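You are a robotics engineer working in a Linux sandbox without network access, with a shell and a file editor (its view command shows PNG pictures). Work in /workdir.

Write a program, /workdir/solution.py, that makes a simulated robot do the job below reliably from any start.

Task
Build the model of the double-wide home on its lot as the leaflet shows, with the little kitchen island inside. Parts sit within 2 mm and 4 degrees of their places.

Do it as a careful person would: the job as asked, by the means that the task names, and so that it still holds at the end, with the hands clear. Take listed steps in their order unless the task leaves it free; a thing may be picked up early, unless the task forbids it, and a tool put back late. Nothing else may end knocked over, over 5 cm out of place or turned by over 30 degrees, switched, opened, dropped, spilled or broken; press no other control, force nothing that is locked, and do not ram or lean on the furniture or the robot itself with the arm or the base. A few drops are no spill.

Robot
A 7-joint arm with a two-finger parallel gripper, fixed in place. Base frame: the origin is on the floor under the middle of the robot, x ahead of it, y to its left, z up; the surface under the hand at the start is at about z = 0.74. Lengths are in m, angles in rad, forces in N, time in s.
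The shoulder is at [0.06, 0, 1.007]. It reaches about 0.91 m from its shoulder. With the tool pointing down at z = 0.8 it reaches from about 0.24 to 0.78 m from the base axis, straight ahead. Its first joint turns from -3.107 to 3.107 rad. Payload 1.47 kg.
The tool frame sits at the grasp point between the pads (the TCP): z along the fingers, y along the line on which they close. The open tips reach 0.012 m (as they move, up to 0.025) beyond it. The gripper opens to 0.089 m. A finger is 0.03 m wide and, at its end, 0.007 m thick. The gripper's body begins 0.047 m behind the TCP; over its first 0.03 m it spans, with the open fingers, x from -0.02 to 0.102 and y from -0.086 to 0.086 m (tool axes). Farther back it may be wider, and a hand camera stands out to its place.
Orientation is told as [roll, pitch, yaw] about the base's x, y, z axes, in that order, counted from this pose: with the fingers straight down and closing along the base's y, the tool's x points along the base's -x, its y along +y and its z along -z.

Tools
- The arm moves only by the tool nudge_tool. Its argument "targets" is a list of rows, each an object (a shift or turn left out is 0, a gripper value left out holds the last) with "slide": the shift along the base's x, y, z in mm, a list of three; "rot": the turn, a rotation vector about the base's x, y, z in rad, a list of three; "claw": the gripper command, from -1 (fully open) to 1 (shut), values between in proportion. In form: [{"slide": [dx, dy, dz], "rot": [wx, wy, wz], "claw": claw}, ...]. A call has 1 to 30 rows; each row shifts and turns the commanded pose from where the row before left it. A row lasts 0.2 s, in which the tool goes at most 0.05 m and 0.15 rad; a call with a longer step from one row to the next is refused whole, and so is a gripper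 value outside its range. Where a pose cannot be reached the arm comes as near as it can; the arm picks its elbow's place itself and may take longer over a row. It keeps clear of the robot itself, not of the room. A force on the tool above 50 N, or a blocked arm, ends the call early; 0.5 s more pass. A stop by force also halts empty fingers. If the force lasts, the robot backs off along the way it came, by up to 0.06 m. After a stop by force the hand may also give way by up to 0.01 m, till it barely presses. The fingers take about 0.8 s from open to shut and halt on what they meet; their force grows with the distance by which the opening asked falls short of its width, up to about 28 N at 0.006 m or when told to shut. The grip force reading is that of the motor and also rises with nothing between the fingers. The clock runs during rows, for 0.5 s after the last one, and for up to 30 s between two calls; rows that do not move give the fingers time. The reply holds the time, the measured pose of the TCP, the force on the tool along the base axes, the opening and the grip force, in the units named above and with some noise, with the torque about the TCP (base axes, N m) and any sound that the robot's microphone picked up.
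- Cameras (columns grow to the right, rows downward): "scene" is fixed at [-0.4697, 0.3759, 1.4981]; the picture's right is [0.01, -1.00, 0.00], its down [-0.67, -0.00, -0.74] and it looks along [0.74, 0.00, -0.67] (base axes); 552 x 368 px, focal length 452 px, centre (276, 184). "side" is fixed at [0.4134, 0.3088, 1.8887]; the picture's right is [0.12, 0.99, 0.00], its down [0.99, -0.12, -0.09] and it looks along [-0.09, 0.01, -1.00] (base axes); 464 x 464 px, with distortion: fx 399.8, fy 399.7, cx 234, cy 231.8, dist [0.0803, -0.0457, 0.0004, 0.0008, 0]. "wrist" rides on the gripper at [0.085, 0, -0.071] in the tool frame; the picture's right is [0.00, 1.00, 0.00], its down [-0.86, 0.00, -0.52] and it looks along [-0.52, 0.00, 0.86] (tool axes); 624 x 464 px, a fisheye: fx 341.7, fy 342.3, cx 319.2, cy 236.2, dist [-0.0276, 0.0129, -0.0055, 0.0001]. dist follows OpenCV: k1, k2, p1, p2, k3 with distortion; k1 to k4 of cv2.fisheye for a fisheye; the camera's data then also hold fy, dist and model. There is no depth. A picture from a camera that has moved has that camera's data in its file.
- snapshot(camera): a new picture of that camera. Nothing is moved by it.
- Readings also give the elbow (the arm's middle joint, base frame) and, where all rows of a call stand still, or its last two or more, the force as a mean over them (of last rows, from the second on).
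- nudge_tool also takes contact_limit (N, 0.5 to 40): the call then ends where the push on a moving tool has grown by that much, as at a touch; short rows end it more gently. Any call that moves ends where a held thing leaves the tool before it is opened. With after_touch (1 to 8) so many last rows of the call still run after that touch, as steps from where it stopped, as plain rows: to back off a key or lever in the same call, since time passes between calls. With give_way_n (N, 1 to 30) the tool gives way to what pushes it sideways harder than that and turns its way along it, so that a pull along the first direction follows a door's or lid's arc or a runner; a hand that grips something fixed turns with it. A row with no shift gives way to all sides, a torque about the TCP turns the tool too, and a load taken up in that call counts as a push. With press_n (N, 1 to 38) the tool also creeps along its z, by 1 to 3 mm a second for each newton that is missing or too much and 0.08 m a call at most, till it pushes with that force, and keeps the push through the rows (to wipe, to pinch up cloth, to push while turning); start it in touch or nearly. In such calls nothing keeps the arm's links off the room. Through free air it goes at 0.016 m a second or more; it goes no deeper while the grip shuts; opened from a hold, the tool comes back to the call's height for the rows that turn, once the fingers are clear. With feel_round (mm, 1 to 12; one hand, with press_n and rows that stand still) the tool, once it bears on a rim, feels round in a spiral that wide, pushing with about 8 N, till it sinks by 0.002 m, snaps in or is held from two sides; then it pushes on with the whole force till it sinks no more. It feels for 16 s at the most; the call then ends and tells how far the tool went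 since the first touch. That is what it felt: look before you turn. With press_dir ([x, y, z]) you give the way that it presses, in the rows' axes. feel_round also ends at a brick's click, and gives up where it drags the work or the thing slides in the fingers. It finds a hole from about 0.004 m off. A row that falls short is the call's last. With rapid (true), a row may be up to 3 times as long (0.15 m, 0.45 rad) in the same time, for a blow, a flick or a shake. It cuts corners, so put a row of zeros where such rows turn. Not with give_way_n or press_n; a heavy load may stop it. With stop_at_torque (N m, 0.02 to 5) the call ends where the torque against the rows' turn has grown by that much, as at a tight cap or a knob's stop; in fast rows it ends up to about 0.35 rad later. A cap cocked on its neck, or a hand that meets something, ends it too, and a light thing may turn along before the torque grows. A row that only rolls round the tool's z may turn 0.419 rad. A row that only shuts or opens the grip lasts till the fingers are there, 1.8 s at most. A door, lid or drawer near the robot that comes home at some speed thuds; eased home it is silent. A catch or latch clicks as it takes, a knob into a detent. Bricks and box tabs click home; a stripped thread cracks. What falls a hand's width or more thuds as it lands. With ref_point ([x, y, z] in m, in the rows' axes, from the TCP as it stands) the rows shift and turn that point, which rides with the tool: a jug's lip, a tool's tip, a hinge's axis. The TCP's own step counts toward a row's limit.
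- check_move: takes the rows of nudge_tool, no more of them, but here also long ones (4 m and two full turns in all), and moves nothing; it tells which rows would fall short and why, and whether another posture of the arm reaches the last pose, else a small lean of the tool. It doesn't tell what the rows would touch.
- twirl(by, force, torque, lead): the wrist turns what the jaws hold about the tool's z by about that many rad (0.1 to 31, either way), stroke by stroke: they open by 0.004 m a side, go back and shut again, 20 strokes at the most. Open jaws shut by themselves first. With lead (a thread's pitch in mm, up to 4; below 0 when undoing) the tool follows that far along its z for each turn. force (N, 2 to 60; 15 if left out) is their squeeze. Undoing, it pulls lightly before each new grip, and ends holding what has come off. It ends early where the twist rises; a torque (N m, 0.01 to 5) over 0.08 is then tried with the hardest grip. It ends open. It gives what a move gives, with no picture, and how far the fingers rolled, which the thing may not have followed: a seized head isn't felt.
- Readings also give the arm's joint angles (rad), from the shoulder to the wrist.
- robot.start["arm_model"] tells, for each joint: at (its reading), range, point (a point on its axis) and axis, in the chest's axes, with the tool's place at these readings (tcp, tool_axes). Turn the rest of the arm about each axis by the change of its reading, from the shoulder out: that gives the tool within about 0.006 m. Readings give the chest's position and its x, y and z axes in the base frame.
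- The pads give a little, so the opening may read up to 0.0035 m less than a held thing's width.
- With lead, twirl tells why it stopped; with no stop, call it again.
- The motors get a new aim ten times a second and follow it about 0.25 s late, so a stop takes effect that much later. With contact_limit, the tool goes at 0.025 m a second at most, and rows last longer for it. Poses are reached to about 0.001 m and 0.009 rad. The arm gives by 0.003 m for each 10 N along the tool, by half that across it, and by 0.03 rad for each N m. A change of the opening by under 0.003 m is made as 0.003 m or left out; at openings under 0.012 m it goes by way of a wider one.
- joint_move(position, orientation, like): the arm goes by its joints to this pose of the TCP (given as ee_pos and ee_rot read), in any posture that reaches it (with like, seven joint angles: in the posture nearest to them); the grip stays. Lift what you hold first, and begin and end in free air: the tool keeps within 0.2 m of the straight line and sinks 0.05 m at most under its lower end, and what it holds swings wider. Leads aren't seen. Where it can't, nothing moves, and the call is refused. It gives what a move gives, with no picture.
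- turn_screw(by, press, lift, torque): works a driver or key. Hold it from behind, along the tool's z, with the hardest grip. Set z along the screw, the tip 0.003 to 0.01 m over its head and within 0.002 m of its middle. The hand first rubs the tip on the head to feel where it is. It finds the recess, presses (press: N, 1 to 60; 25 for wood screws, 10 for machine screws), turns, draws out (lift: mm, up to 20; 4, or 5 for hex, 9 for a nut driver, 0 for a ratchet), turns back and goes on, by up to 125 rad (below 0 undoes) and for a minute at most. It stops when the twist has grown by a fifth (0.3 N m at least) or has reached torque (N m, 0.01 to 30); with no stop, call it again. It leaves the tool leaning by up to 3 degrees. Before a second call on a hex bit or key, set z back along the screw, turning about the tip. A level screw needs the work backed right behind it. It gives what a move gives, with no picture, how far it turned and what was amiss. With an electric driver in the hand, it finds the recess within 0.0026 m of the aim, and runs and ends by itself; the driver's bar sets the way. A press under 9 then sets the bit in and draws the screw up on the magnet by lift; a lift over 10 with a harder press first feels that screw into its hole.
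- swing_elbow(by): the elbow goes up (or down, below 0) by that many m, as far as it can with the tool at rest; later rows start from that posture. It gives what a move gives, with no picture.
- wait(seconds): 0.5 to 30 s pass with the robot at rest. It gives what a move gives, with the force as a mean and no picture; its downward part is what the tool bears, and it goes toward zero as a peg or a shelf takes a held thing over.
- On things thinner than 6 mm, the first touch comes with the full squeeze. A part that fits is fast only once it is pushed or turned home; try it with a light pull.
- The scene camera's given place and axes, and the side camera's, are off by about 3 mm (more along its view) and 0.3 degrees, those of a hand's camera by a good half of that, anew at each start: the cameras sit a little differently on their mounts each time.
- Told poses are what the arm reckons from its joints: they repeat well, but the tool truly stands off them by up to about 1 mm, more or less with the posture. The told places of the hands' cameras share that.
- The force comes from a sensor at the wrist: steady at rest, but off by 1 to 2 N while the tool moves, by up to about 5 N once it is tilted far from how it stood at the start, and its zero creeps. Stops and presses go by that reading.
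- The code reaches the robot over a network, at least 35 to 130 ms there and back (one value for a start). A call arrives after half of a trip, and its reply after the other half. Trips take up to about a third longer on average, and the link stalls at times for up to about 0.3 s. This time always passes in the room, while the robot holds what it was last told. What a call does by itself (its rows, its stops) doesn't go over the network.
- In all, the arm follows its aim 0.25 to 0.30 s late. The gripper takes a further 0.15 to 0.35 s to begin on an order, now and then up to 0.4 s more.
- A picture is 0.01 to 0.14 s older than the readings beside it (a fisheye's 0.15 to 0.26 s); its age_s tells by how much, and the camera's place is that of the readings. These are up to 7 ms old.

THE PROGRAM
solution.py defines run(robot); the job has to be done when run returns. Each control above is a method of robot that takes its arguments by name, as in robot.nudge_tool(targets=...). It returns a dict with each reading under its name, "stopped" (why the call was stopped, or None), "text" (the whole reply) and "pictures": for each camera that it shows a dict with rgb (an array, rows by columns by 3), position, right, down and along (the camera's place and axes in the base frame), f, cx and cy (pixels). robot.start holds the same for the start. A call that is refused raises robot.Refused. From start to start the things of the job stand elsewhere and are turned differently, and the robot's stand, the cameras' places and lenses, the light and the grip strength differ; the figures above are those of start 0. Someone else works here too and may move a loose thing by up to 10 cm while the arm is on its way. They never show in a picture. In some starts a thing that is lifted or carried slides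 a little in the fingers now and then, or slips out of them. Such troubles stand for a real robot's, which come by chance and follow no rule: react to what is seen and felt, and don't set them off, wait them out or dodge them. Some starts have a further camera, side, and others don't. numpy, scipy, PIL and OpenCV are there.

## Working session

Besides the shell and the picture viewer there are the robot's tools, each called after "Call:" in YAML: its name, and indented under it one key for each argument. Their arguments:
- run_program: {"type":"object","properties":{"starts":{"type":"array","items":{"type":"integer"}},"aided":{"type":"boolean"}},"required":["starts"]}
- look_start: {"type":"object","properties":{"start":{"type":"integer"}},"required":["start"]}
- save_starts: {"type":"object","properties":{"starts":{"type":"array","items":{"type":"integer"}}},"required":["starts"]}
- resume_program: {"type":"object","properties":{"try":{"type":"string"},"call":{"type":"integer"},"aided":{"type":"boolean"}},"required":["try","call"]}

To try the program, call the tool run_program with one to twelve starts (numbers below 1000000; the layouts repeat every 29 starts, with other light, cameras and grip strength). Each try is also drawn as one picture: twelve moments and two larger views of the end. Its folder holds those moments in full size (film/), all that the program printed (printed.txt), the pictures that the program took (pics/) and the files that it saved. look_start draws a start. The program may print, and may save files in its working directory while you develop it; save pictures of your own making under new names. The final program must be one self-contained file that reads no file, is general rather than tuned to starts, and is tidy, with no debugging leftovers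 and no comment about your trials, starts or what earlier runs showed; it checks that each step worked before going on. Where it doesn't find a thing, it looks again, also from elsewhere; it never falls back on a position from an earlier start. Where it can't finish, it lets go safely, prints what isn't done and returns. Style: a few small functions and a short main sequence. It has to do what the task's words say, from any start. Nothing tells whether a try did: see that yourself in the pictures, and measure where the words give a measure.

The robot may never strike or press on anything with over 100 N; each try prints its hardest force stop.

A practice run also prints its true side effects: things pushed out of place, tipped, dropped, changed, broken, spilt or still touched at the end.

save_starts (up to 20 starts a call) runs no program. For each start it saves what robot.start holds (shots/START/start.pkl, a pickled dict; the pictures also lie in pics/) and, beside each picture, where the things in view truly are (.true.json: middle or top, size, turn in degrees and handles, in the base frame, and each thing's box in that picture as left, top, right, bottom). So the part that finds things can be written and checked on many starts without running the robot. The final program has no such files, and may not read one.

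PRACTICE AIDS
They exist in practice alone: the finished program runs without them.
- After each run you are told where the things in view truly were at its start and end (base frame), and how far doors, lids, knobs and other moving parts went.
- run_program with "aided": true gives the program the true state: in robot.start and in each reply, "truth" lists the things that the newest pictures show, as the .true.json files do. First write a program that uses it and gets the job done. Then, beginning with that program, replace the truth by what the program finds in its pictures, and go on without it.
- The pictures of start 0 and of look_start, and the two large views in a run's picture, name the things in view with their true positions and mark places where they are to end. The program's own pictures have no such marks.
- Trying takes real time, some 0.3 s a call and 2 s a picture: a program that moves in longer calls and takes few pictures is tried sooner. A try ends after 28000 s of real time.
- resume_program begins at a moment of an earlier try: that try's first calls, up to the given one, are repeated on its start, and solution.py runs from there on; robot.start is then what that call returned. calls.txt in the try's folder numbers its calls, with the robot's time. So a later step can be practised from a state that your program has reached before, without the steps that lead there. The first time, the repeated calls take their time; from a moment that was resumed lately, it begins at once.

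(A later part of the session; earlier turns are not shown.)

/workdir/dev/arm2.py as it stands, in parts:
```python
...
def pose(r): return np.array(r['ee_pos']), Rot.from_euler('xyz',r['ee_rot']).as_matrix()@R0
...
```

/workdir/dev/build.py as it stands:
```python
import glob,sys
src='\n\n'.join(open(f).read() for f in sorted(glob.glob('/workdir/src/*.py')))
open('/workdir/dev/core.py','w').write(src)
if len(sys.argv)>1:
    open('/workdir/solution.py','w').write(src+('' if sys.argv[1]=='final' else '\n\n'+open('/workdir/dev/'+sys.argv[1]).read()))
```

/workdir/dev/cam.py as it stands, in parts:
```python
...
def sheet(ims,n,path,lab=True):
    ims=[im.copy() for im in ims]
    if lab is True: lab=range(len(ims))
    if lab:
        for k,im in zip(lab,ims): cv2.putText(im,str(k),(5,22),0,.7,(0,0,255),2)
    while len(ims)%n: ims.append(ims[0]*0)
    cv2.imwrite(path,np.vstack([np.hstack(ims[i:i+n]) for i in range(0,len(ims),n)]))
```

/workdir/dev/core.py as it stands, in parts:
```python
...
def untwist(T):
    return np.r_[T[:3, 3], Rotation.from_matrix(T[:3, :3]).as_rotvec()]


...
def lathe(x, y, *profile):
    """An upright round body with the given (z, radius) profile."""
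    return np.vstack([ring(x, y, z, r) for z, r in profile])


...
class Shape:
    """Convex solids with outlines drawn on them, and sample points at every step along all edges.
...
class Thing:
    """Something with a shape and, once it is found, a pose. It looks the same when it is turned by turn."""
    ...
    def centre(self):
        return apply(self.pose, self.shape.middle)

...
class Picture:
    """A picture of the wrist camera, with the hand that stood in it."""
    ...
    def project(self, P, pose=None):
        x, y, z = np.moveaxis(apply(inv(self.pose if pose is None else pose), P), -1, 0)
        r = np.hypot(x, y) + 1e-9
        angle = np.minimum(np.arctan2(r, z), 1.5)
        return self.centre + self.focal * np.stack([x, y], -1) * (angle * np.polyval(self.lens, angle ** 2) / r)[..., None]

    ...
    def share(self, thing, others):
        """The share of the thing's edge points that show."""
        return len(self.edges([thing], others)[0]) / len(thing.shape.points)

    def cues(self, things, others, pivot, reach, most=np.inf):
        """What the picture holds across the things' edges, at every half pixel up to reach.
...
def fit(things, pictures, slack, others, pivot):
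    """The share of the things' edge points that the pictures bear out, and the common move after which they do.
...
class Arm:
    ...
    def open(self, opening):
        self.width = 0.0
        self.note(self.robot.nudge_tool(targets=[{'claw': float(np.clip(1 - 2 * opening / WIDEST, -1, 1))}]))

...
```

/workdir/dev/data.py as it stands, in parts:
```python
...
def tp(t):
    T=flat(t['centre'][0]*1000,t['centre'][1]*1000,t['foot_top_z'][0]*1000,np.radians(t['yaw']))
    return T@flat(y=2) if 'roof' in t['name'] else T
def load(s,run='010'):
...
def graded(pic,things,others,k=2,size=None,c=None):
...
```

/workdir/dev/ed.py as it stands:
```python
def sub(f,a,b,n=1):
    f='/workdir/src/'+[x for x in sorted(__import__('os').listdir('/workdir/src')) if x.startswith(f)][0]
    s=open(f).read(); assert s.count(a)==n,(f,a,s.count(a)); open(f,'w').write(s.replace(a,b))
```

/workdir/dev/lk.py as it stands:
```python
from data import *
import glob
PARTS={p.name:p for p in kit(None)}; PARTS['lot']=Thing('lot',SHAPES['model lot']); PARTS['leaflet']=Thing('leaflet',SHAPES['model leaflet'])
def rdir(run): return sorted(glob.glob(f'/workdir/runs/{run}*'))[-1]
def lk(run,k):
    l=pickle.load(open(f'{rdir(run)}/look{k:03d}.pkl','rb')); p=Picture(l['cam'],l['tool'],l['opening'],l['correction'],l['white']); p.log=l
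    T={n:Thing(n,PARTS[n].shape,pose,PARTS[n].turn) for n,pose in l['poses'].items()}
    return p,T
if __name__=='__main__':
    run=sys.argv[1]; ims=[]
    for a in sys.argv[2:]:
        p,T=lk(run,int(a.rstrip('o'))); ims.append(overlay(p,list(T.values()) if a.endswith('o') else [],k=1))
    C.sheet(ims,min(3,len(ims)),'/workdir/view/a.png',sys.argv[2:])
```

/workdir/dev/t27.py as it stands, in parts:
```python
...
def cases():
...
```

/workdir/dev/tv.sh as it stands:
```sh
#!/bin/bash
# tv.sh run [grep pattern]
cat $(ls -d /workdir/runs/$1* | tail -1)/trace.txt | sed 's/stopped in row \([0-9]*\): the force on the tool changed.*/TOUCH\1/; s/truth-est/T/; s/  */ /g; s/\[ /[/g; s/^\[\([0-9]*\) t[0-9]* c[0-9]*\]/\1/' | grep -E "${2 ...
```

```bash
cd /workdir/dev; python3 - <<'EOF'
from ed import sub
sub('50','.max() > -2.5:','.max() > -1.5:')
EOF
python3 build.py w_log.py; ONLY= python3 - <<'EOF'
from t27 import *
print([(c[2][:7],c[4]['tilt']) for c in cases()])
EOF
```

```text
[('front c', 0), ('grey se', 11), ('cream s', 12), ('porch', 162), ('stairwa', 0), ('sign', 99), ('tree', 90), ('back ch', 0), ('front c', 0), ('back ch', 0), ('front c', 0), ('grey se', 9), ('cream s', 9), ('ridge c', 73), ('porch', 149), ('stairwa', 0), ('stairwa', 0), ('stairwa', 90), ('sign', 68), ('tree', 90), ('back ch', 0), ('cream s', 0), ('chimney', 0), ('cooler ', 29), ('ridge c', 0), ('ridge c', 73), ('porch', 0), ('stairwa', 0), ('sign', 99), ('tree', 90), ('grey se', 0), ('cream s', 0), ('cream s', 0), ('cream s', 0), ('cream s', 0), ('cream s', 0), ('cream s', 0), ('cream s', 0), ('ridge c', 73), ('porch', 0), ('stairwa', 0), ('stairwa', 0), ('stairwa', 146), ('sign', 0), ('tree', 90)]
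```

Call:
run_program:
  starts: [100,101]
  aided: true

```text
start 100: the program ran to its end; ended at 869 s after 553 calls; force stops 0; side effects: none; picture: runs/020_start100/film.png
truly, at the start (base frame, m): model lot middle [0.397, 0.003, 0.755], turned -97.0 degrees; model chassis middle [0.4, 0.202, 0.746], turned 0.0 degrees; model chassis middle [0.382, 0.274, 0.746], turned -6.0 degrees; cream model section middle [0.387, 0.376, 0.76], turned -10.0 degrees; grey model section middle [0.422, 0.533, 0.76], turned -4.0 degrees; model island middle [0.346, 0.454, 0.746], turned 37.0 degrees; cooler roof middle [0.418, -0.208, 0.755], turned -1.0 degrees; chimney roof middle [0.422, -0.301, 0.758], turned -8.0 degrees; ridge cap middle [0.419, -0.385, 0.752], turned -4.0 degrees; model porch middle [0.565, 0.314, 0.748], turned -90.0 degrees; model stairway middle [0.547, 0.397, 0.746], turned 73.0 degrees; porch canopy middle [0.598, -0.232, 0.768], turned -84.0 degrees; model tree middle [0.582, -0.302, 0.778], turned -72.0 degrees; yard sign middle [0.57, -0.41, 0.758], turned -180.0 degrees; model leaflet middle [0.584, 0.059, 0.89], turned -90.0 degrees; wide window middle [0.706, 0.05, 1.085], slid to -0.0 (shut 0.0, open 0.3)
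truly, at the end (base frame, m): model lot middle [0.394, 0.002, 0.755], turned -97.0 degrees; model chassis middle [0.461, -0.007, 0.758], turned -97.0 degrees; model chassis middle [0.406, 0.0, 0.758], turned -97.0 degrees; cream model section middle [0.406, 0.0, 0.784], turned -97.0 degrees; grey model section middle [0.461, -0.007, 0.784], turned 83.0 degrees; model island middle [0.411, 0.039, 0.775], turned 83.0 degrees; cooler roof middle [0.405, 0.0, 0.813], turned -97.0 degrees; chimney roof middle [0.463, -0.007, 0.816], turned 83.0 degrees; ridge cap middle [0.435, -0.003, 0.819], turned -97.0 degrees; model porch middle [0.354, -0.024, 0.76], turned -96.0 degrees; model stairway middle [0.322, -0.02, 0.758], turned -97.0 degrees; porch canopy middle [0.354, -0.024, 0.78], turned 84.0 degrees; model tree middle [0.341, 0.113, 0.79], turned -62.0 degrees; yard sign middle [0.314, 0.056, 0.77], turned 83.0 degrees; model leaflet middle [0.584, 0.059, 0.89], turned -90.0 degrees; wide window middle [0.706, 0.05, 1.085], slid to -0.0 (shut 0.0, open 0.3)
truly, parts that move: wide window slides from 0 (shut) to 300 (open) mm: -0 at the start, -0 to -0 on the way, -0 at the end
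tree: it is not seen to sit in its seat

start 101: the program ran to its end; ended at 839 s after 540 calls; force stops 0; side effects: none; picture: runs/020_start101/film.png
truly, at the start (base frame, m): model lot middle [0.384, 0.005, 0.755], turned -92.0 degrees; model chassis middle [0.378, 0.204, 0.746], turned -5.0 degrees; model chassis middle [0.4, 0.28, 0.746], turned 0.0 degrees; cream model section middle [0.411, 0.355, 0.76], turned 3.0 degrees; grey model section middle [0.382, 0.504, 0.76], turned -14.0 degrees; model island middle [0.52, 0.423, 0.746], turned -178.0 degrees; cooler roof middle [0.405, -0.203, 0.755], turned -1.0 degrees; chimney roof middle [0.39, -0.293, 0.758], turned -173.0 degrees; ridge cap middle [0.422, -0.367, 0.752], turned 0.0 degrees; model porch middle [0.577, 0.335, 0.748], turned -94.0 degrees; model stairway middle [0.348, 0.417, 0.746], turned 174.0 degrees; porch canopy middle [0.556, -0.271, 0.768], turned -72.0 degrees; model tree middle [0.567, -0.353, 0.778], turned -29.0 degrees; yard sign middle [0.365, -0.417, 0.758], turned 152.0 degrees; red double breaker middle [0.265, -0.535, 0.777], turned -90.0 degrees; blue breaker middle [0.265, -0.604, 0.777], turned -90.0 degrees
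truly, at the end (base frame, m): model lot middle [0.382, 0.005, 0.755], turned -93.0 degrees; model chassis middle [0.449, 0.002, 0.758], turned 88.0 degrees; model chassis middle [0.394, 0.004, 0.758], turned -93.0 degrees; cream model section middle [0.394, 0.005, 0.784], turned -93.0 degrees; grey model section middle [0.449, 0.002, 0.784], turned 87.0 degrees; model island middle [0.396, 0.045, 0.775], turned -93.0 degrees; cooler roof middle [0.393, 0.005, 0.813], turned -93.0 degrees; chimney roof middle [0.452, 0.002, 0.816], turned 87.0 degrees; ridge cap middle [0.423, 0.003, 0.819], turned -93.0 degrees; model porch middle [0.344, -0.024, 0.76], turned -93.0 degrees; model stairway middle [0.312, -0.022, 0.758], turned -92.0 degrees; porch canopy middle [0.344, -0.023, 0.78], turned -93.0 degrees; model tree middle [0.321, 0.113, 0.79], turned -124.0 degrees; yard sign middle [0.299, 0.054, 0.77], turned 88.0 degrees; model leaflet middle [0.589, 0.042, 0.89], turned -90.0 degrees; wide window middle [0.706, 0.05, 1.085], slid to -0.0 (shut 0.0, open 0.3)
truly, parts that move: wide window slides from 0 (shut) to 300 (open) mm: -0 at the start, -0 to -0 on the way, -0 at the end
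cream section: it slipped out of the fingers
tree: it is not seen to sit in its seat
```

```bash
cd /workdir/dev; ./tv.sh 020_start100 | grep -v "^[0-9]* look" | cut -c1-150 | sed -n '1,75p'; echo ...; ./tv.sh 020_start100 | tail -60 | cut -c1-150
```

```text
6 identify lot [397. 6. 740.] T [-0.4 -3.5 -0. ] yaw -0.3 tilt 0/0
6 identify leaflet - 
9 identify leaflet [586. 62. 740.] T [19.8 -3.4 -0. ] yaw -0.3 tilt 0/0
31 fit:calibrate lot+0 0.82 sh0.35 [-0.2 -0. 1.3] [2. -2. 0.] T [-0.4 -3.7 -1.3] yaw -0.3 tilt 0/0
31 fit:calibrate lot+0 0.83 sh0.40 [-0.5 1.5 1.1] [-1. 2. -1.] T [-1.9 -3.8 -1.1] yaw -0.3 tilt 0/0
31 fit:calibrate lot+0 0.88 sh0.41 [3. -1. 1.5] [6. -1. 1.] T [1. -0.6 -1.5] yaw -0.4 tilt 0/0
31 fit:calibrate lot+0 0.88 sh0.42 [1.1 3.8 1.9] [-1. 8. 1.] T [-4. -1.8 -2. ] yaw -0.4 tilt 0/0
31 fit:calibrate lot+0 0.92 sh0.09 [-0.7 -0.3 0.6] [-2. 0. 3.] T [-0.2 -4.2 -0.6] yaw -0.5 tilt 0/0
31 fit:calibrate lot+0 0.89 sh0.26 [-1.5 -0.1 1.8] [-0. -1. 2.] T [-0.5 -5. -1.8] yaw -0.5 tilt 0/0
31 fit:calibrate lot+0 0.83 sh0.30 [0.7 0.1 1.2] [-1. -2. -1.] T [-0.4 -2.8 -1.3] yaw -0.3 tilt 0/0
31 fit:calibrate lot+0 0.86 sh0.23 [0. 0.8 1.3] [-2. 1. -2.] T [-1.3 -3.3 -1.3] yaw -0.2 tilt 0/0
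31 CALIB [2.35 -1.25 0.78] [-0.8 0.36 -0.51]
31 identify back chassis [401. 205. 740.] T [-0.6 -2.8 -0. ] yaw -0.3 tilt 0/0
31 identify front chassis [382. 277. 740.] T [-0.4 -2.9 -0. ] yaw -0.3 tilt 0/0
31 identify grey section [422. 537. 740.] T [-0.4 -4.3 -0. ] yaw -0.3 tilt 0/0
31 identify cream section [387. 379. 740.] T [-0.2 -2.9 -0. ] yaw -0.3 tilt 0/0
31 identify island [345. 457. 740.] T [0.5 -3.4 -0.5] yaw -0.1 tilt 0/0
31 identify chimney roof [423. -299. 740.] T [-0.9 -0.3 -0. ] yaw 0.1 tilt 0/0
31 identify cooler roof [419. -205. 740.] T [-1.4 -0.9 -0.5] yaw 0.0 tilt 0/0
31 identify ridge cap [420. -385. 740.] T [-1.2 0. -0.2] yaw 0.6 tilt 0/0
31 identify porch [566. 317. 740.] T [-0.6 -3.4 -0. ] yaw 0.0 tilt 0/0
31 identify stairway [547. 400. 740.] T [-0.4 -3.1 -0. ] yaw 0.3 tilt 0/0
31 identify canopy [599. -232. 740.] T [-1.4 -0.4 -0. ] yaw 0.3 tilt 0/0
31 identify sign [572. -410. 740.] T [-1.6 0.2 -0. ] yaw -0.6 tilt 0/0
31 identify tree [584. -301. 740.] T [-1.9 -0.6 -0. ] yaw -12.1 tilt 0/0
31 PLAN back chassis 2.3 w12 at [-0. 0. 31.] lean 0/0 head 90 to [-0. -0. 1.] [466. -3. 752.]
32 nudge [0 0 0] 0.5 -> [411.9 -401.6 925.7] F [-0.1 0.4 -0.2] op 22.0 
38 fit:is_there back chassis+0 0.85 sh0.69 [-0. 1.2 0. ] [-0. 0. -2.] T [-0.6 -1.6 -0. ] yaw -0.2 tilt 0/0
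38 fit:is_there front chassis+0 0.82 sh0.52 [0. 1.1 0. ] [-1. -0. 3.] T [-0.3 -1.8 -0. ] yaw -0.5 tilt 0/0
41 fit:is_there back chassis+0 0.82 sh0.61 [0.1 0.1 0. ] [-1. 0. -1.] T [-0.6 -1.5 -0.1] yaw -0.1 tilt 0/0
41 fit:is_there front chassis+0 0.84 sh0.20 [0.1 -0.2 0. ] [-0. -0. 0.] T [-0.2 -2. -0. ] yaw -0.5 tilt 0/0
44 fit:is_there back chassis+0 0.73 sh0.54 [0.8 -0.2 0. ] [-1. -1. 1.] T [0.3 -1.7 -0.1] yaw -0.2 tilt 0/0
44 fit:is_there front chassis+0 0.80 sh0.13 [0.2 -0.9 0. ] [-0. 0. 0.] T [-0.1 -2.9 -0. ] yaw -0.5 tilt 0/0
45 nudge [0 0 0] 1.0 -> [400.4 202.9 770.4] F [-0.8 0.8 0. ] op 12.1 
54 fit:sight_building lot+0 0.89 sh0.30 [0.1 0.6 0.2] [-6. -2. 1.] T [-1. -1.3 0.2] yaw -0.5 tilt 0/0
54 fit:sight_load back chassis+0 0.61 sh0.55 [1.1 0.7 0. ] [-6. -0. 5.] T [-0.3 -1.3 -0.1] yaw -0.1 tilt 0/0
54 fit:sight_load back chassis+0 0.78 sh0.55 [1.9 1.2 0. ] [-2. -8. -1.] T [0.3 -1.8 -0.2] yaw -0.5 tilt 0/0
58 fit:sight_building lot+0 0.88 sh0.20 [-0.1 0.4 0.6] [-6. -3. -0.] T [-0.6 -1.3 -0.2] yaw -0.5 tilt 0/0
58 fit:sight_load back chassis+0 0.82 sh0.55 [0.1 -0. -0.2] [1. 0. -0.] T [0.2 -2.2 -0.2] yaw -0.5 tilt 0/0
58 fit:sight_load back chassis+0 0.82 sh0.55 [0.2 -0.1 -0.4] [1. 1. 0.] T [0.3 -2.2 -0.4] yaw -0.5 tilt 0/0
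61 fit:sight_building lot+0 0.88 sh0.19 [0. 0.2 0.5] [-6. -3. 0.] T [-0.5 -1.4 -0.1] yaw -0.5 tilt 0/0
61 fit:sight_load back chassis+0 0.83 sh0.55 [-0.1 0.1 -0.1] [1. 0. -1.] T [0.1 -1.6 -0.8] yaw -0.5 tilt 0/0
61 fit:sight_load back chassis+0 0.82 sh0.55 [-0.1 0.1 -0.1] [1. 3. -0.] T [0.1 -1.6 -0.8] yaw -0.5 tilt 0/0
63 nudge [0.17 0.07 -28. ] 0 -> [465.9 -4.9 782.6] F [-0.4 0.6 0.4] op 12.1 TOUCH24
64 PRESS 6 {} from -0.0 to -0.0 [0.1 0. ]
65 PRESS 9 {} from -0.0 to -0.1 [0.1 0. ]
66 nudge [0 0 0] 0.5 -> [466. -4.9 782.6] F [-0.1 0.8 0.2] op 22.4 
69 fit:sight_building lot+0 0.89 sh0.21 [-0.1 -0.1 0.6] [-7. -4. 0.] T [0.3 -1.3 -0.1] yaw -0.5 tilt 0/0
69 fit:check_seat back chassis+0 0.80 sh0.60 [-0.4 -0.1 -0.2] [-5. -1. 1.] T [0.2 -1.3 -0.4] yaw -0.6 tilt 0/1
69 PLAN front chassis 2.1 w12 at [0. 0. 31.] lean 0/0 head -90 to [0. -0. 1.] [410. 3. 752.]
71 nudge [0 0 0] 0.5 -> [464.9 -4.9 877.5] F [-0.2 0.3 -0.6] op 22.0 
76 fit:is_there front chassis+0 0.88 sh0.69 [-0.5 -0.2 0. ] [0. 0. -1.] T [-0.6 -3.1 -0. ] yaw -0.4 tilt 0/0
76 fit:is_there cream section+0 0.88 sh0.42 [0.1 0.5 0. ] [1. -0. -2.] T [-0.4 -3.3 -0.1] yaw -0.2 tilt 0/0
79 fit:is_there front chassis+0 0.86 sh0.61 [0. -0.1 -0. ] [0. 1. -0.] T [-0.6 -3.2 -0. ] yaw -0.4 tilt 0/0
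79 fit:is_there cream section+0 0.93 sh0.36 [-0. 0.1 0. ] [1. -1. -0.] T [-0.4 -3.4 -0.1] yaw -0.2 tilt 0/0
82 fit:is_there front chassis+0 0.85 sh0.55 [0. 0.1 0. ] [0. 1. 1.] T [-0.5 -3.1 -0.1] yaw -0.4 tilt 0/0
82 fit:is_there cream section+0 0.92 sh0.25 [-0.1 0. 0. ] [1. -0. 0.] T [-0.3 -3.4 -0.1] yaw -0.2 tilt 0/0
83 nudge [0 0 0] 1.0 -> [381.9 277. 770.6] F [-0.3 0.5 -0.2] op 12.1 
88 fit:sight_building lot+1 0.84 sh0.28 [-0.2 -1.7 0.1] [0. -2. -1.] T [-1.5 -1. -0.1] yaw -0.4 tilt 0/0
88 fit:sight_load front chassis+0 0.79 sh0.55 [-1.1 -1. -0.2] [6. -1. -1.] T [-2. -0.9 -0.6] yaw -0.6 tilt 0/0
88 fit:sight_load front chassis+0 0.82 sh0.55 [-0.9 -1.1 -0.3] [5. -12. -2.] T [-1.9 -0.9 -0.7] yaw -0.6 tilt 0/1
92 fit:sight_building lot+1 0.80 sh0.22 [-0.2 -0.1 0.4] [2. -3. 0.] T [-1.6 -0.7 -0.5] yaw -0.4 tilt 0/0
92 fit:sight_load front chassis+0 0.80 sh0.53 [-0.4 0.2 -0.1] [-2. -1. 0.] T [-2.1 -1.2 0.2] yaw -0.6 tilt 0/0
92 fit:sight_load front chassis+0 0.82 sh0.53 [-0.3 0.2 -0.1] [-2. -12. 0.] T [-1.9 -1.3 0.1] yaw -0.5 tilt 0/1
95 fit:sight_building lot+1 0.78 sh0.22 [-0.1 0. 0.5] [2. -3. 0.] T [-1.6 -0.7 -0.5] yaw -0.5 tilt 0/0
95 fit:sight_load front chassis+0 0.83 sh0.53 [0. 0. -0.] [0. -0. 1.] T [-2. -1.2 0.1] yaw -0.5 tilt 0/0
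95 fit:sight_load front chassis+0 0.83 sh0.53 [0.1 0. -0. ] [0. -9. 0.] T [-1.9 -1.2 0.1] yaw -0.5 tilt 0/1
97 nudge [-0.04 0.09 -28. ] 0 -> [413.1 1. 782.5] F [-0.6 0.6 0.2] op 12.1 TOUCH24
98 PRESS 6 {} from -0.2 to -0.2 [0.1 0. ]
99 PRESS 9 {} from -0.2 to -0.3 [0.1 0. ]
100 nudge [0 0 0] 0.5 -> [413.1 1. 782.5] F [-0.2 0.5 -0.2] op 22.4 
103 fit:sight_building lot+1 0.79 sh0.24 [-0. -0.1 0.5] [1. -3. 1.] T [-1.7 -0.7 -0.5] yaw -0.5 tilt 0/0
103 fit:check_seat front chassis+0 0.85 sh0.60 [0. -0.1 -0.2] [5. 2. -0.] T [-2. -1.3 -0.3] yaw -0.5 tilt 0/0
103 PLAN grey section 1.8 w4.0 at [-0. 4. 37.7] lean 0/0 head 90 to [0. 0. 1.] [467. -4. 764.]
105 nudge [0 0 0] 0.68 -> [413. 1.1 877.5] F [-0.2 0.6 -0.1] op 14.1 
...
478 fit:sight_load sign+0 0.70 sh0.31 [0.2 0.1 0. ] [0. 0. -0.] T [-0.7 -1. -0.2] yaw -0.1 tilt 0/0
478 fit:sight_load sign+0 0.68 sh0.31 [0.4 0.1 0.3] [0. -13. -0.] T [-0.7 -1.1 0.1] yaw -0.1 tilt 0/1
480 nudge [0.11 0.11 -17.2 ] 0 -> [315. 55.7 799. ] F [-0.5 1.1 -0.8] op 5.5 TOUCH12
481 PRESS 6 {} from 5.4 to -1.2 [0.2 0. ]
482 PRESS 9 {} from -1.2 to -1.2 [0.1 -0.1]
483 nudge [0 0 0] 0.65 -> [315.1 55.6 792.4] F [0. 0.2 0.1] op 16.1 
486 look 96 check_seat 
486 fit:sight_building lot+11 0.70 sh0.06 [0.1 -0. 1.3] [5. 5. -2.] T [-0.5 1.2 -1.5] yaw 0.1 tilt 0/0
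486 fit:check_seat sign+0 0.71 sh0.60 [-0.4 -0. -1.7] [-2. 8. 5.] T [-1. -0.7 0.4] yaw -0.1 tilt 0/1
486 PLAN tree 0.2 w35.6 at [-0. 0. 52.4] lean 0/0 head 0 to [0. 0. 1.] [343. 114. 754.]
488 nudge [0 0 0] -0.03 -> [314.6 55. 878.5] F [-0.2 -0.1 0. ] op 46.0 
494 look 97 sight 
494 fit:is_there tree+0 0.54 sh0.11 [0.4 0.6 0. ] [-0. -0. 22.] T [-2.5 -1.5 -0. ] yaw 5.4 tilt 0/0
497 look 98 sight 
497 fit:is_there tree+0 0.43 sh0.13 [0.4 -0.9 0. ] [-0. 0. 31.] T [-2.2 -0.6 -0. ] yaw 3.7 tilt 0/0
500 look 99 sight 
500 fit:is_there tree+0 0.36 sh0.13 [-0.3 -0.2 0. ] [0. -0. -34.] T [-1.8 -0.7 -0. ] yaw 5.6 tilt 0/0
501 nudge [0 0 0] 1.0 -> [584.2 -301.6 791.8] F [-0.3 0.1 0.2] op 36.1 
507 look 100 sight INHAND [-0.3 0.7 0. ] tilt 0
507 fit:sight_building lot+12 0.76 sh0.14 [0.1 1.6 1.3] [-1. -1. 6.] T [-2.3 -0.5 -1.4] yaw -0.2 tilt 0/0
507 fit:sight_load tree+0 0.43 sh0.13 [0.1 -0.5 0. ] [2. 0. 0.] T [-1.1 -0.7 -0. ] yaw 4.2 tilt 0/0
507 fit:sight_load tree+0 0.62 sh0.13 [2.4 -0.7 -3.5] [-0. -7. 0.] T [-3. 0.5 -3.5] yaw 4.2 tilt 0/0
511 look 101 sight INHAND [0.5 1.2 0.1] tilt 1
511 fit:sight_building lot+12 0.74 sh0.05 [0.1 0.4 1. ] [0. 1. -3.] T [-2.3 -0.6 -0.9] yaw -0.0 tilt 0/0
511 fit:sight_load tree+0 0.24 sh0.13 [-0.2 0.9 -0. ] [0. 0. -0.] T [1. -2.2 -0.1] yaw 4.7 tilt 1/0
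511 fit:sight_load tree+0 0.49 sh0.13 [3.8 0.1 -3.4] [-1. 5. 0.] T [-2.7 -0.4 -3.5] yaw 4.7 tilt 1/0
514 look 102 sight INHAND [0.5 1.1 0. ] tilt 0
514 fit:sight_building lot+12 0.72 sh0.05 [-0.1 -0. 1. ] [1. 1. -0.] T [-2.2 -0.6 -0.9] yaw -0.0 tilt 0/0
514 fit:sight_load tree+0 0.23 sh0.13 [-0.3 0.9 -0. ] [1. 0. -0.] T [0.9 -2. -0. ] yaw 4.7 tilt 0/0
514 fit:sight_load tree+0 0.50 sh0.13 [3.9 0.1 -3.5] [-0. -7. 0.] T [-2.7 -0.2 -3.5] yaw 4.7 tilt 0/0
516 nudge [-0.01 0.02 -17.5 ] 0 -> [344.8 114.1 811.9] F [-0.3 0.2 0.4] op 36.1 TOUCH9
517 PRESS 6 {} from 7.0 to 7.0 [0.2 0.1]
518 nudge [0 0 0] 0 -> [341.9 113.5 803.6] F [-0.2 0.5 0.6] op 36.1 stopped in row 5: it sank and bears again, or is held from two sides uch: [-0.0033
518 PRESS 5 {'feel_round': 4} from 7.0 to -1.3 [-3.1 -0.7]
519 PRESS 9 {} from -1.3 to -1.4 [0.2 0.1]
520 nudge [0 0 0] -0.04 -> [342. 113.6 803.5] F [-0.3 0.2 0. ] op 45.5 
523 look 103 check_seat 
523 fit:sight_building lot+12 0.74 sh0.06 [0.4 0.1 1. ] [1. -1. -1.] T [-2.4 -0.4 -1. ] yaw 0.0 tilt 0/0
523 fit:check_seat tree+0 0.65 sh0.13 [1.5 -1.7 3.4] [3. 15. 1.] T [-3.8 0. -4.4] yaw 5.0 tilt 0/1
523 FAILED it is not seen to sit in its seat
524 nudge [0 0 0] -0.11 -> [342. 113.8 830.6] F [0. 0.2 -0.1] op 49.5 
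527 nudge [0 0 0] -1.0 -> [341.2 113.7 876.8] F [-0.4 0.6 -0.2] op 88.9 
527 STOCK
531 look 104 look_at 
535 look 105 look_at 
538 look 106 look_at 
538 fit:sight_building lot+12 0.72 sh0.24 [-1.8 -1.4 1.4] [5. -2. 3.] T [-1.2 -2.4 -1.4] yaw -0.1 tilt 0/0
538 fit:is_there cooler roof+0 0.84 sh0.22 [-0.1 0. 0. ] [0. -0. -1.] T [-0.3 -3.3 -1.9] yaw -0.3 tilt 0/0
538 fit:is_there ridge cap+0 0.75 sh0.22 [-0.3 -1.2 -0. ] [0. -0. 1.] T [-0.7 -2.3 -1.1] yaw -0.2 tilt 0/0
538 fit:is_there porch+0 0.65 sh0.46 [-0.8 0.6 0. ] [0. -0. 15.] T [-1. -2.8 -1.2] yaw 0.1 tilt 0/0
538 fit:is_there stairway+0 0.63 sh0.62 [0. 0. -0.] [-0. 0. 7.] T [-1. -2.8 -1.1] yaw -0.5 tilt 0/0
538 fit:is_there sign+0 0.72 sh0.67 [1.5 0.2 0. ] [0. 0. -14.] T [-1.4 -2.1 -0.9] yaw 0.7 tilt 0/0
538 SIGHT tree 0.39 T [-1.4 -2.3 -0.5] yaw 6.5 tilt 0/0
542 look 107 look_at 
548 look 108 look_at 
551 look 109 look_at 
551 SIGHT tree 0.36 T [-1.5 -2.2 -0.6] yaw 6.6 tilt 0/0
551 STOCKED [] missing []
552 nudge [0 0 0] -1.0 -> [348.7 97.1 879.8] F [0. 0. 0.] op 88.9 
553 END
```

View /workdir/runs/020_start101/film.png

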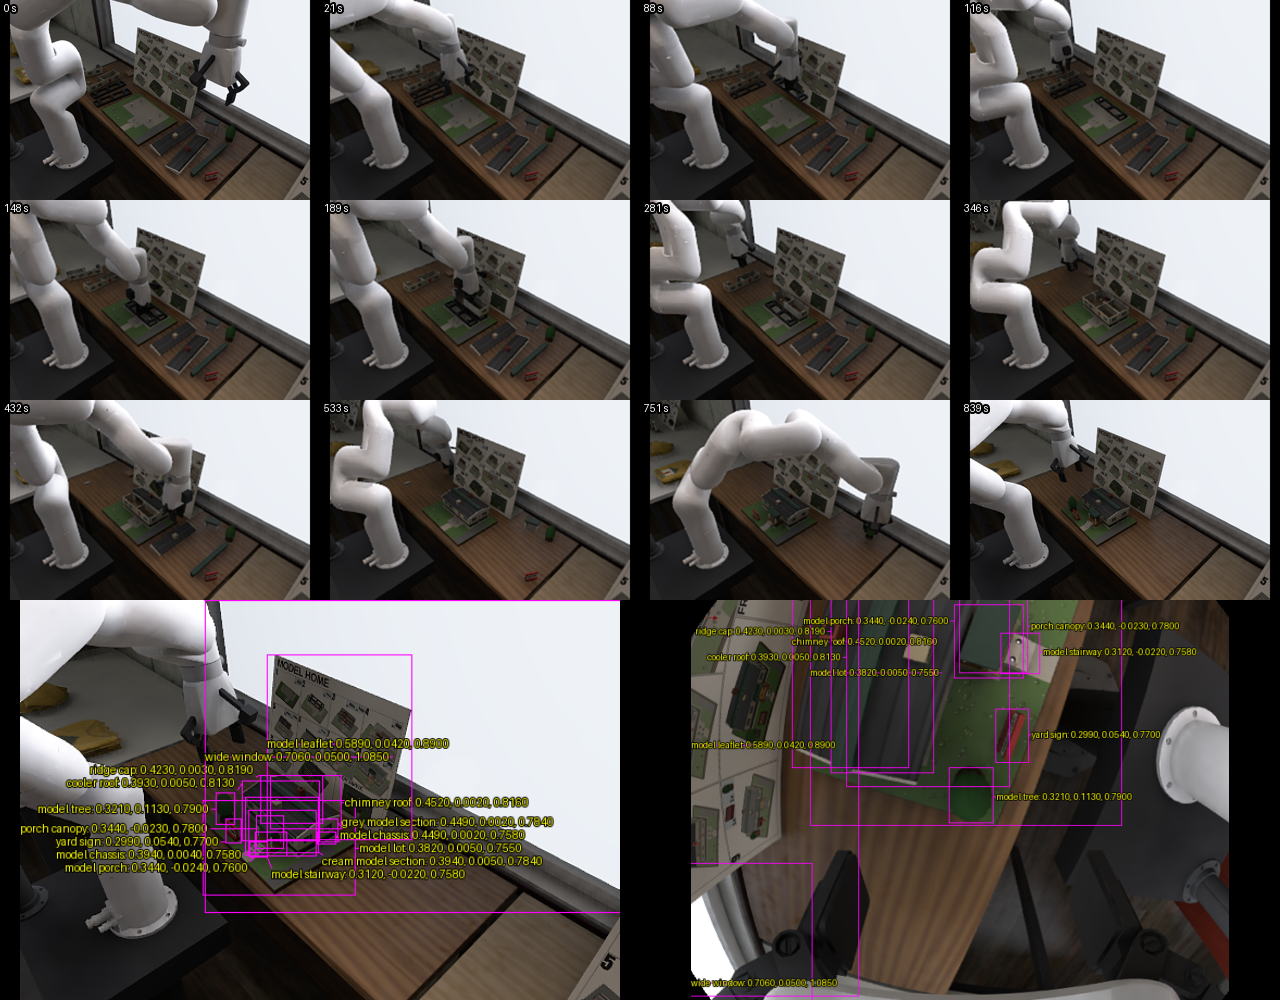

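```bash
cd /workdir/dev; ./tv.sh 020_start101 'tree' | cut -c1-150; cat > /tmp/v.py <<'EOF'
from lk import *
ims=[]
for run,k in (('020_start100',98),('020_start100',99),('020_start100',101),('020_start100',103),('020_start100',105),('020_start100',108)):
    p,T=lk(run,k); t=[t for t in p.log['truth'] if t['name']=='model tree'][0]; print(t)
    th=Thing('tree',PARTS['tree'].shape,tp(t)@np.eye(4)); p.pose=p.told@p.log['correction']
    s,m=fit([th],[p],(2,2,.01,.001,.001,.001),[],th.pose); print(s,untwist(inv(th.pose)@m@th.pose)); th.pose=m@th.pose
    c=p.project(th.centre()); k=3
    ims+=[graded(p,[],[],k,(140,160),c),graded(p,[th],[],k,(140,160),c)]
C.sheet(ims,4,'/workdir/view/a.png',['']*12)
EOF
cp /tmp/v.py v.py; python3 v.py
```

```text
27 identify tree [567. -352. 740.] T [-0.2 -0.8 -0. ] yaw 11.9 tilt 0/0
412 fit:is_there tree+0 0.54 sh0.13 [0.4 -0.4 0. ] [0. -0. 31.] T [0. -0.3 -0. ] yaw 10.2 tilt 0/0
415 fit:is_there tree+0 0.55 sh0.10 [0.8 0.8 0. ] [-0. 0. 80.] T [-1. 0.2 -0. ] yaw 5.6 tilt 0/0
474 PLAN tree 0.2 w35.6 at [0. 0. 54.4] lean 0/0 head -90 to [0. -0. 1.] [321. 113. 752.]
481 fit:is_there tree+0 0.53 sh0.11 [-1. -0.8 0. ] [-0. 0. 68.] T [0.2 -0.4 -0. ] yaw 1.7 tilt 0/0
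484 fit:is_there tree+0 0.42 sh0.13 [0.2 -0. 0. ] [-0. 0. 5.] T [0.1 -0.2 -0. ] yaw 1.4 tilt 0/0
487 fit:is_there tree+0 0.42 sh0.13 [-0.6 -0.1 -0. ] [0. 0. 75.] T [0.6 -0.7 -0. ] yaw -2.8 tilt 0/0
496 fit:sight_load tree+0 0.32 sh0.13 [0.6 0.5 0. ] [-2. 0. 0.] T [-0.3 -0.6 0. ] yaw 1.3 tilt 0/0
496 fit:sight_load tree+0 0.53 sh0.13 [3. 1.2 -2.9] [-1. -10. 0.] T [0.2 -3. -2.9] yaw 1.3 tilt 0/0
499 fit:sight_load tree+0 0.36 sh0.13 [0.9 -0. 0. ] [0. 0. -0.] T [-1.1 -1.5 -0.3] yaw 1.7 tilt 1/0
499 fit:sight_load tree+0 0.50 sh0.13 [0.7 -0.1 -1.3] [-0. 37. -0.] T [-0.8 -1.8 -1.6] yaw 1.7 tilt 1/2
502 fit:sight_load tree+0 0.42 sh0.13 [0.3 0.4 0. ] [-1. 0. -0.] T [-1.2 -0.2 0. ] yaw 1.7 tilt 2/0
502 fit:sight_load tree+0 0.50 sh0.13 [1.6 0.3 -1.6] [-1. -5. -0.] T [-0.6 -1.2 -1.6] yaw 1.7 tilt 2/1
511 fit:check_seat tree+0 0.59 sh0.13 [0.8 0.1 2.8] [2. 1. 1.] T [0. -2.1 -3.4] yaw -1.3 tilt 0/0
525 SIGHT tree 0.35 T [-0.7 0. -0.6] yaw 1.8 tilt 0/0
538 SIGHT tree 0.31 T [-0.7 0.1 -0.8] yaw -1.8 tilt 0/0
{'name': 'model tree', 'centre': [0.582, -0.302, 0.778], 'size': [0.036, 0.036, 0.076], 'yaw': -72.0, 'tilt': 0, 'foot_top_z': [0.74, 0.816]}
0.4577853806835088 [ 0.11  2.13 -0.    0.    0.   -0.  ]
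{'name': 'model tree', 'centre': [0.582, -0.302, 0.778], 'size': [0.036, 0.036, 0.076], 'yaw': -72.0, 'tilt': 0, 'foot_top_z': [0.74, 0.816]}
0.4063810989027843 [-0.11  1.88  0.    0.    0.    0.  ]
{'name': 'model tree', 'centre': [0.344, 0.113, 0.808], 'size': [0.036, 0.036, 0.076], 'yaw': -62.0, 'tilt': 1, 'foot_top_z': [0.77, 0.846]}
0.3403855436550922 [-0.64  1.63  0.    0.    0.    0.  ]
{'name': 'model tree', 'centre': [0.341, 0.113, 0.79], 'size': [0.036, 0.036, 0.076], 'yaw': -62.0, 'tilt': 0, 'foot_top_z': [0.752, 0.828]}
0.4966089098726387 [-0.42  2.33  0.    0.   -0.   -0.  ]
{'name': 'model tree', 'centre': [0.341, 0.113, 0.79], 'size': [0.036, 0.036, 0.076], 'yaw': -62.0, 'tilt': 0, 'foot_top_z': [0.752, 0.828]}
0.45936582249899705 [-1.24  2.06  0.   -0.   -0.   -0.  ]
{'name': 'model tree', 'centre': [0.341, 0.113, 0.79], 'size': [0.036, 0.036, 0.076], 'yaw': -62.0, 'tilt': 0, 'foot_top_z': [0.752, 0.828]}
0.44486277072379987 [-1.18  2.16  0.   -0.   -0.    0.  ]
```

View /workdir/view/a.png

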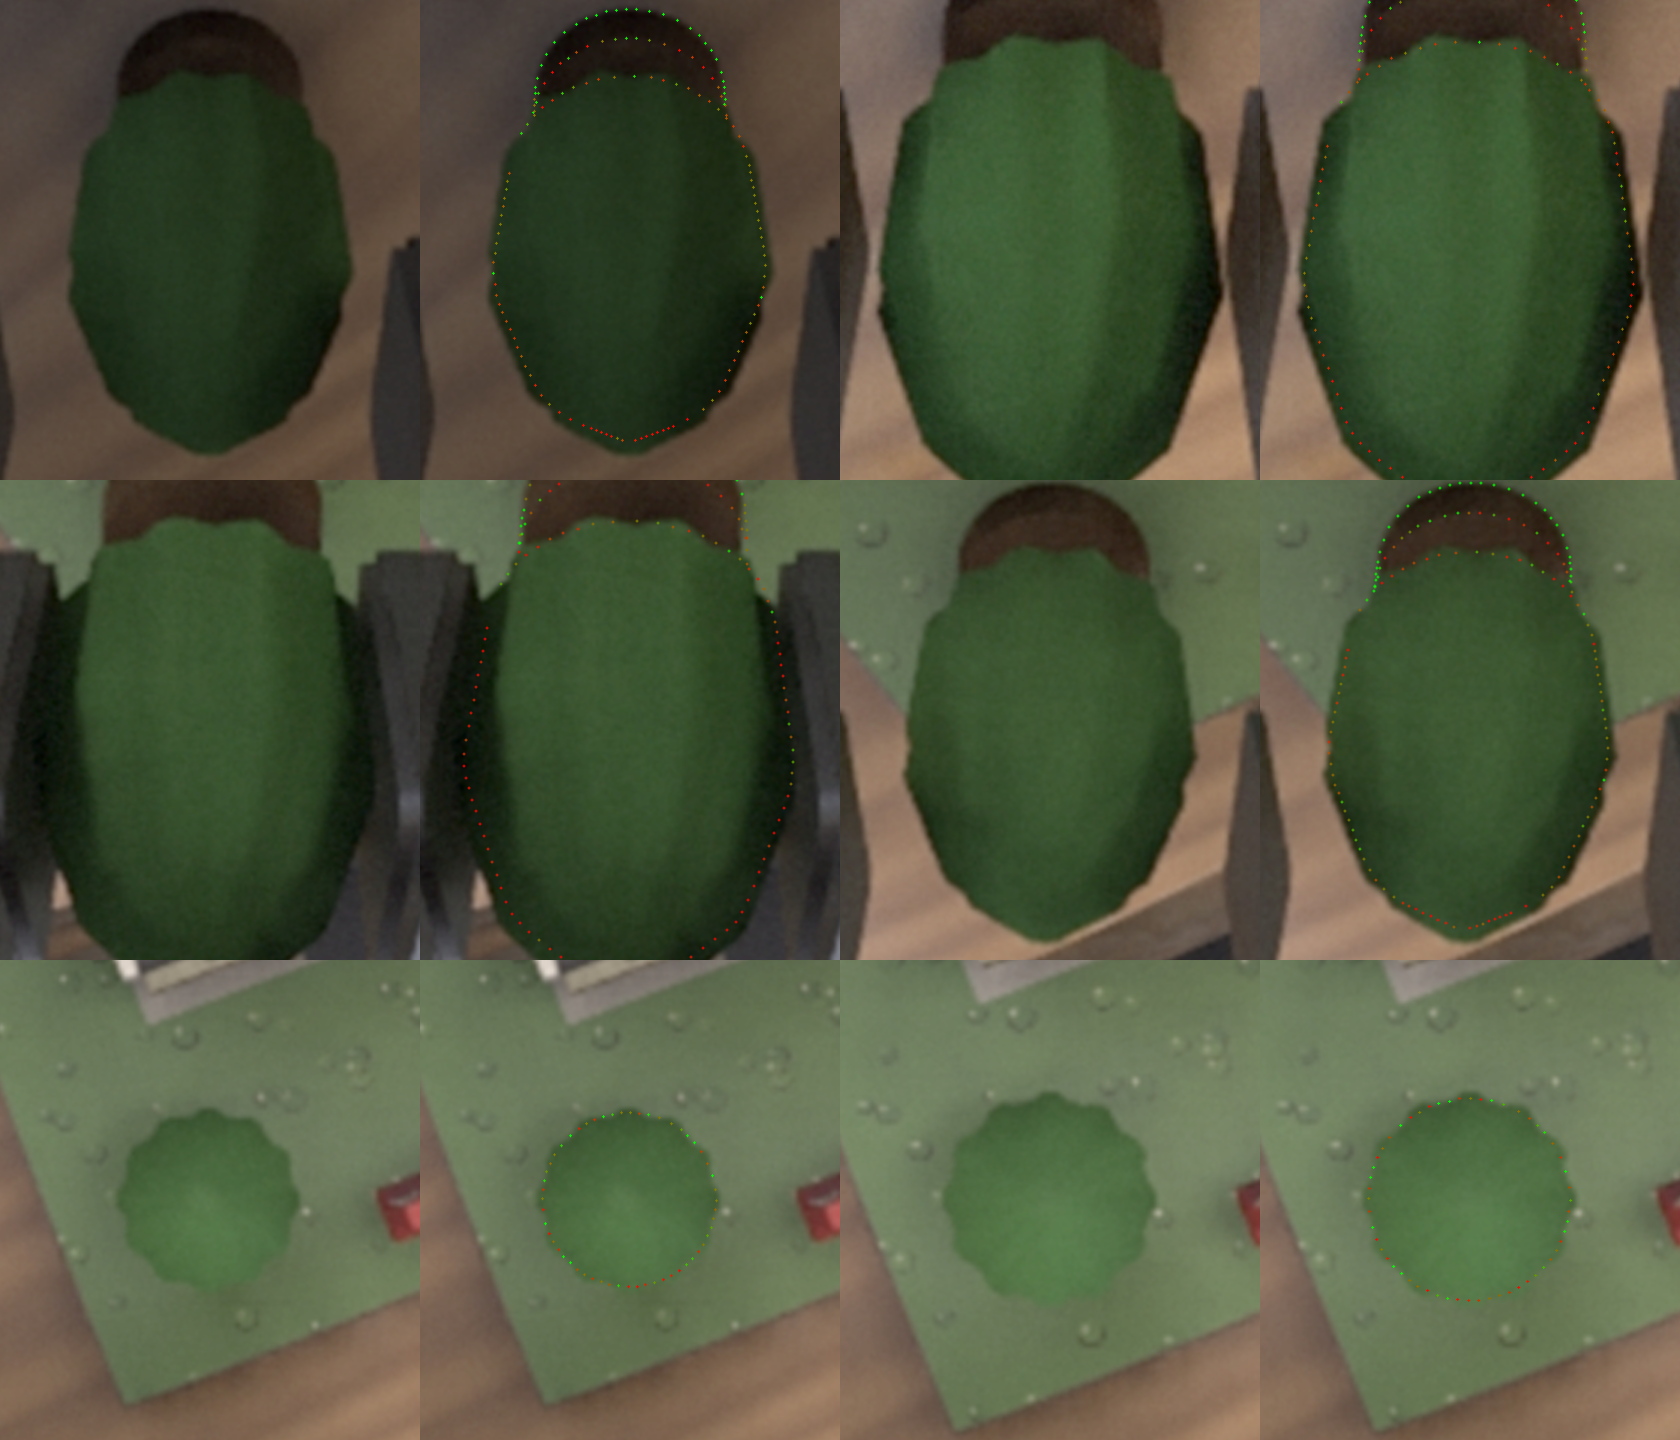

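```bash
cd /workdir/dev; cat > v.py <<'EOF'
from lk import *
import os
S=[]
for d in sorted(glob.glob('/workdir/runs/0[12]*')):
    for f in sorted(glob.glob(d+'/look*.pkl'))[-22:]:
        l=pickle.load(open(f,'rb'))
        if not l.get('truth') or l.get('held') : continue
        t=[t for t in l['truth'] if t['name']=='model tree']
        if not t or t[0]['tilt']: continue
        p=Picture(l['cam'],l['tool'],l['opening'],l['correction'],l['white']); th=Thing('tree',PARTS['tree'].shape,tp(t[0]))
        if norm(p.pose[:3,3]-th.centre())<170 and p.share(th,[])>.1: S.append((p,th))
print(len(S)); S=S[::max(1,len(S)//24)]
def shape(v):
    crown=lathe(0,0,(v[0],v[1]),(v[2],v[3]),(v[4],v[5]),(v[6],v[7]),(v[8],v[9]),(v[10],v[11]))
    s=Shape([lathe(0,0,(0,v[12]),(v[13],v[14])),lathe(0,0,(10,4.5),(v[0],4.5)),crown]); return s
def score(sh,refit=False):
    o=[]
    for p,th in S:
        th.shape=sh
        if refit: s,m=fit([th],[p],(1.5,1.5,.3,.001,.001,.001),[],th.pose); th.pose=m@th.pose
        lev,sl,cr=p.cues([th],[],th.pose,3)
        o.append((cr*np.exp(-np.arange(-6,7)**2/18)).max(1).mean())
    return np.mean(o)
v=np.array([23.3,15.8,26,17.8,49,18.2,65,12.8,71,7.5,77,1,16,10,15.7])
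print(score(PARTS['tree'].shape,True)); best=score(shape(v),True); print(best)
for it in range(5):
    for i in range(len(v)):
        for d in (1,-1):
            w=v.copy(); w[i]+=d*(.8 if i%2==0 and i<12 else .35)*(1 if it<3 else .5); s=score(shape(w))
            if s>best: best,v=s,w; break
    best=score(shape(v),True); print(it,round(best,3),v,flush=True)
EOF
export OMP_NUM_THREADS=1 OPENBLAS_NUM_THREADS=1; time python3 v.py
```

```text
21
0.4916130326787518
0.6205598849420163
0 0.682 [23.3  15.8  25.2  18.15 49.8  18.55 65.   12.8  71.    7.5  77.    1.   16.    9.65 15.35]
1 0.704 [24.1  15.8  26.   18.5  49.   18.55 65.   12.8  71.    7.5  77.8   0.65 16.    9.65 15.  ]
2 0.708 [23.3  16.15 26.   18.5  49.   18.55 65.   12.8  71.    7.5  77.8   0.65 16.    9.65 15.  ]
3 0.708 [23.7  16.15 26.   18.5  49.   18.55 65.   12.8  71.    7.5  77.8   0.65 16.    9.65 15.  ]
4 0.711 [23.3  15.98 26.   18.5  49.   18.55 65.   12.8  71.    7.5  77.8   0.65 16.    9.65 15.  ]
real	0m18.116s
user	0m17.155s
sys	0m0.488s
```

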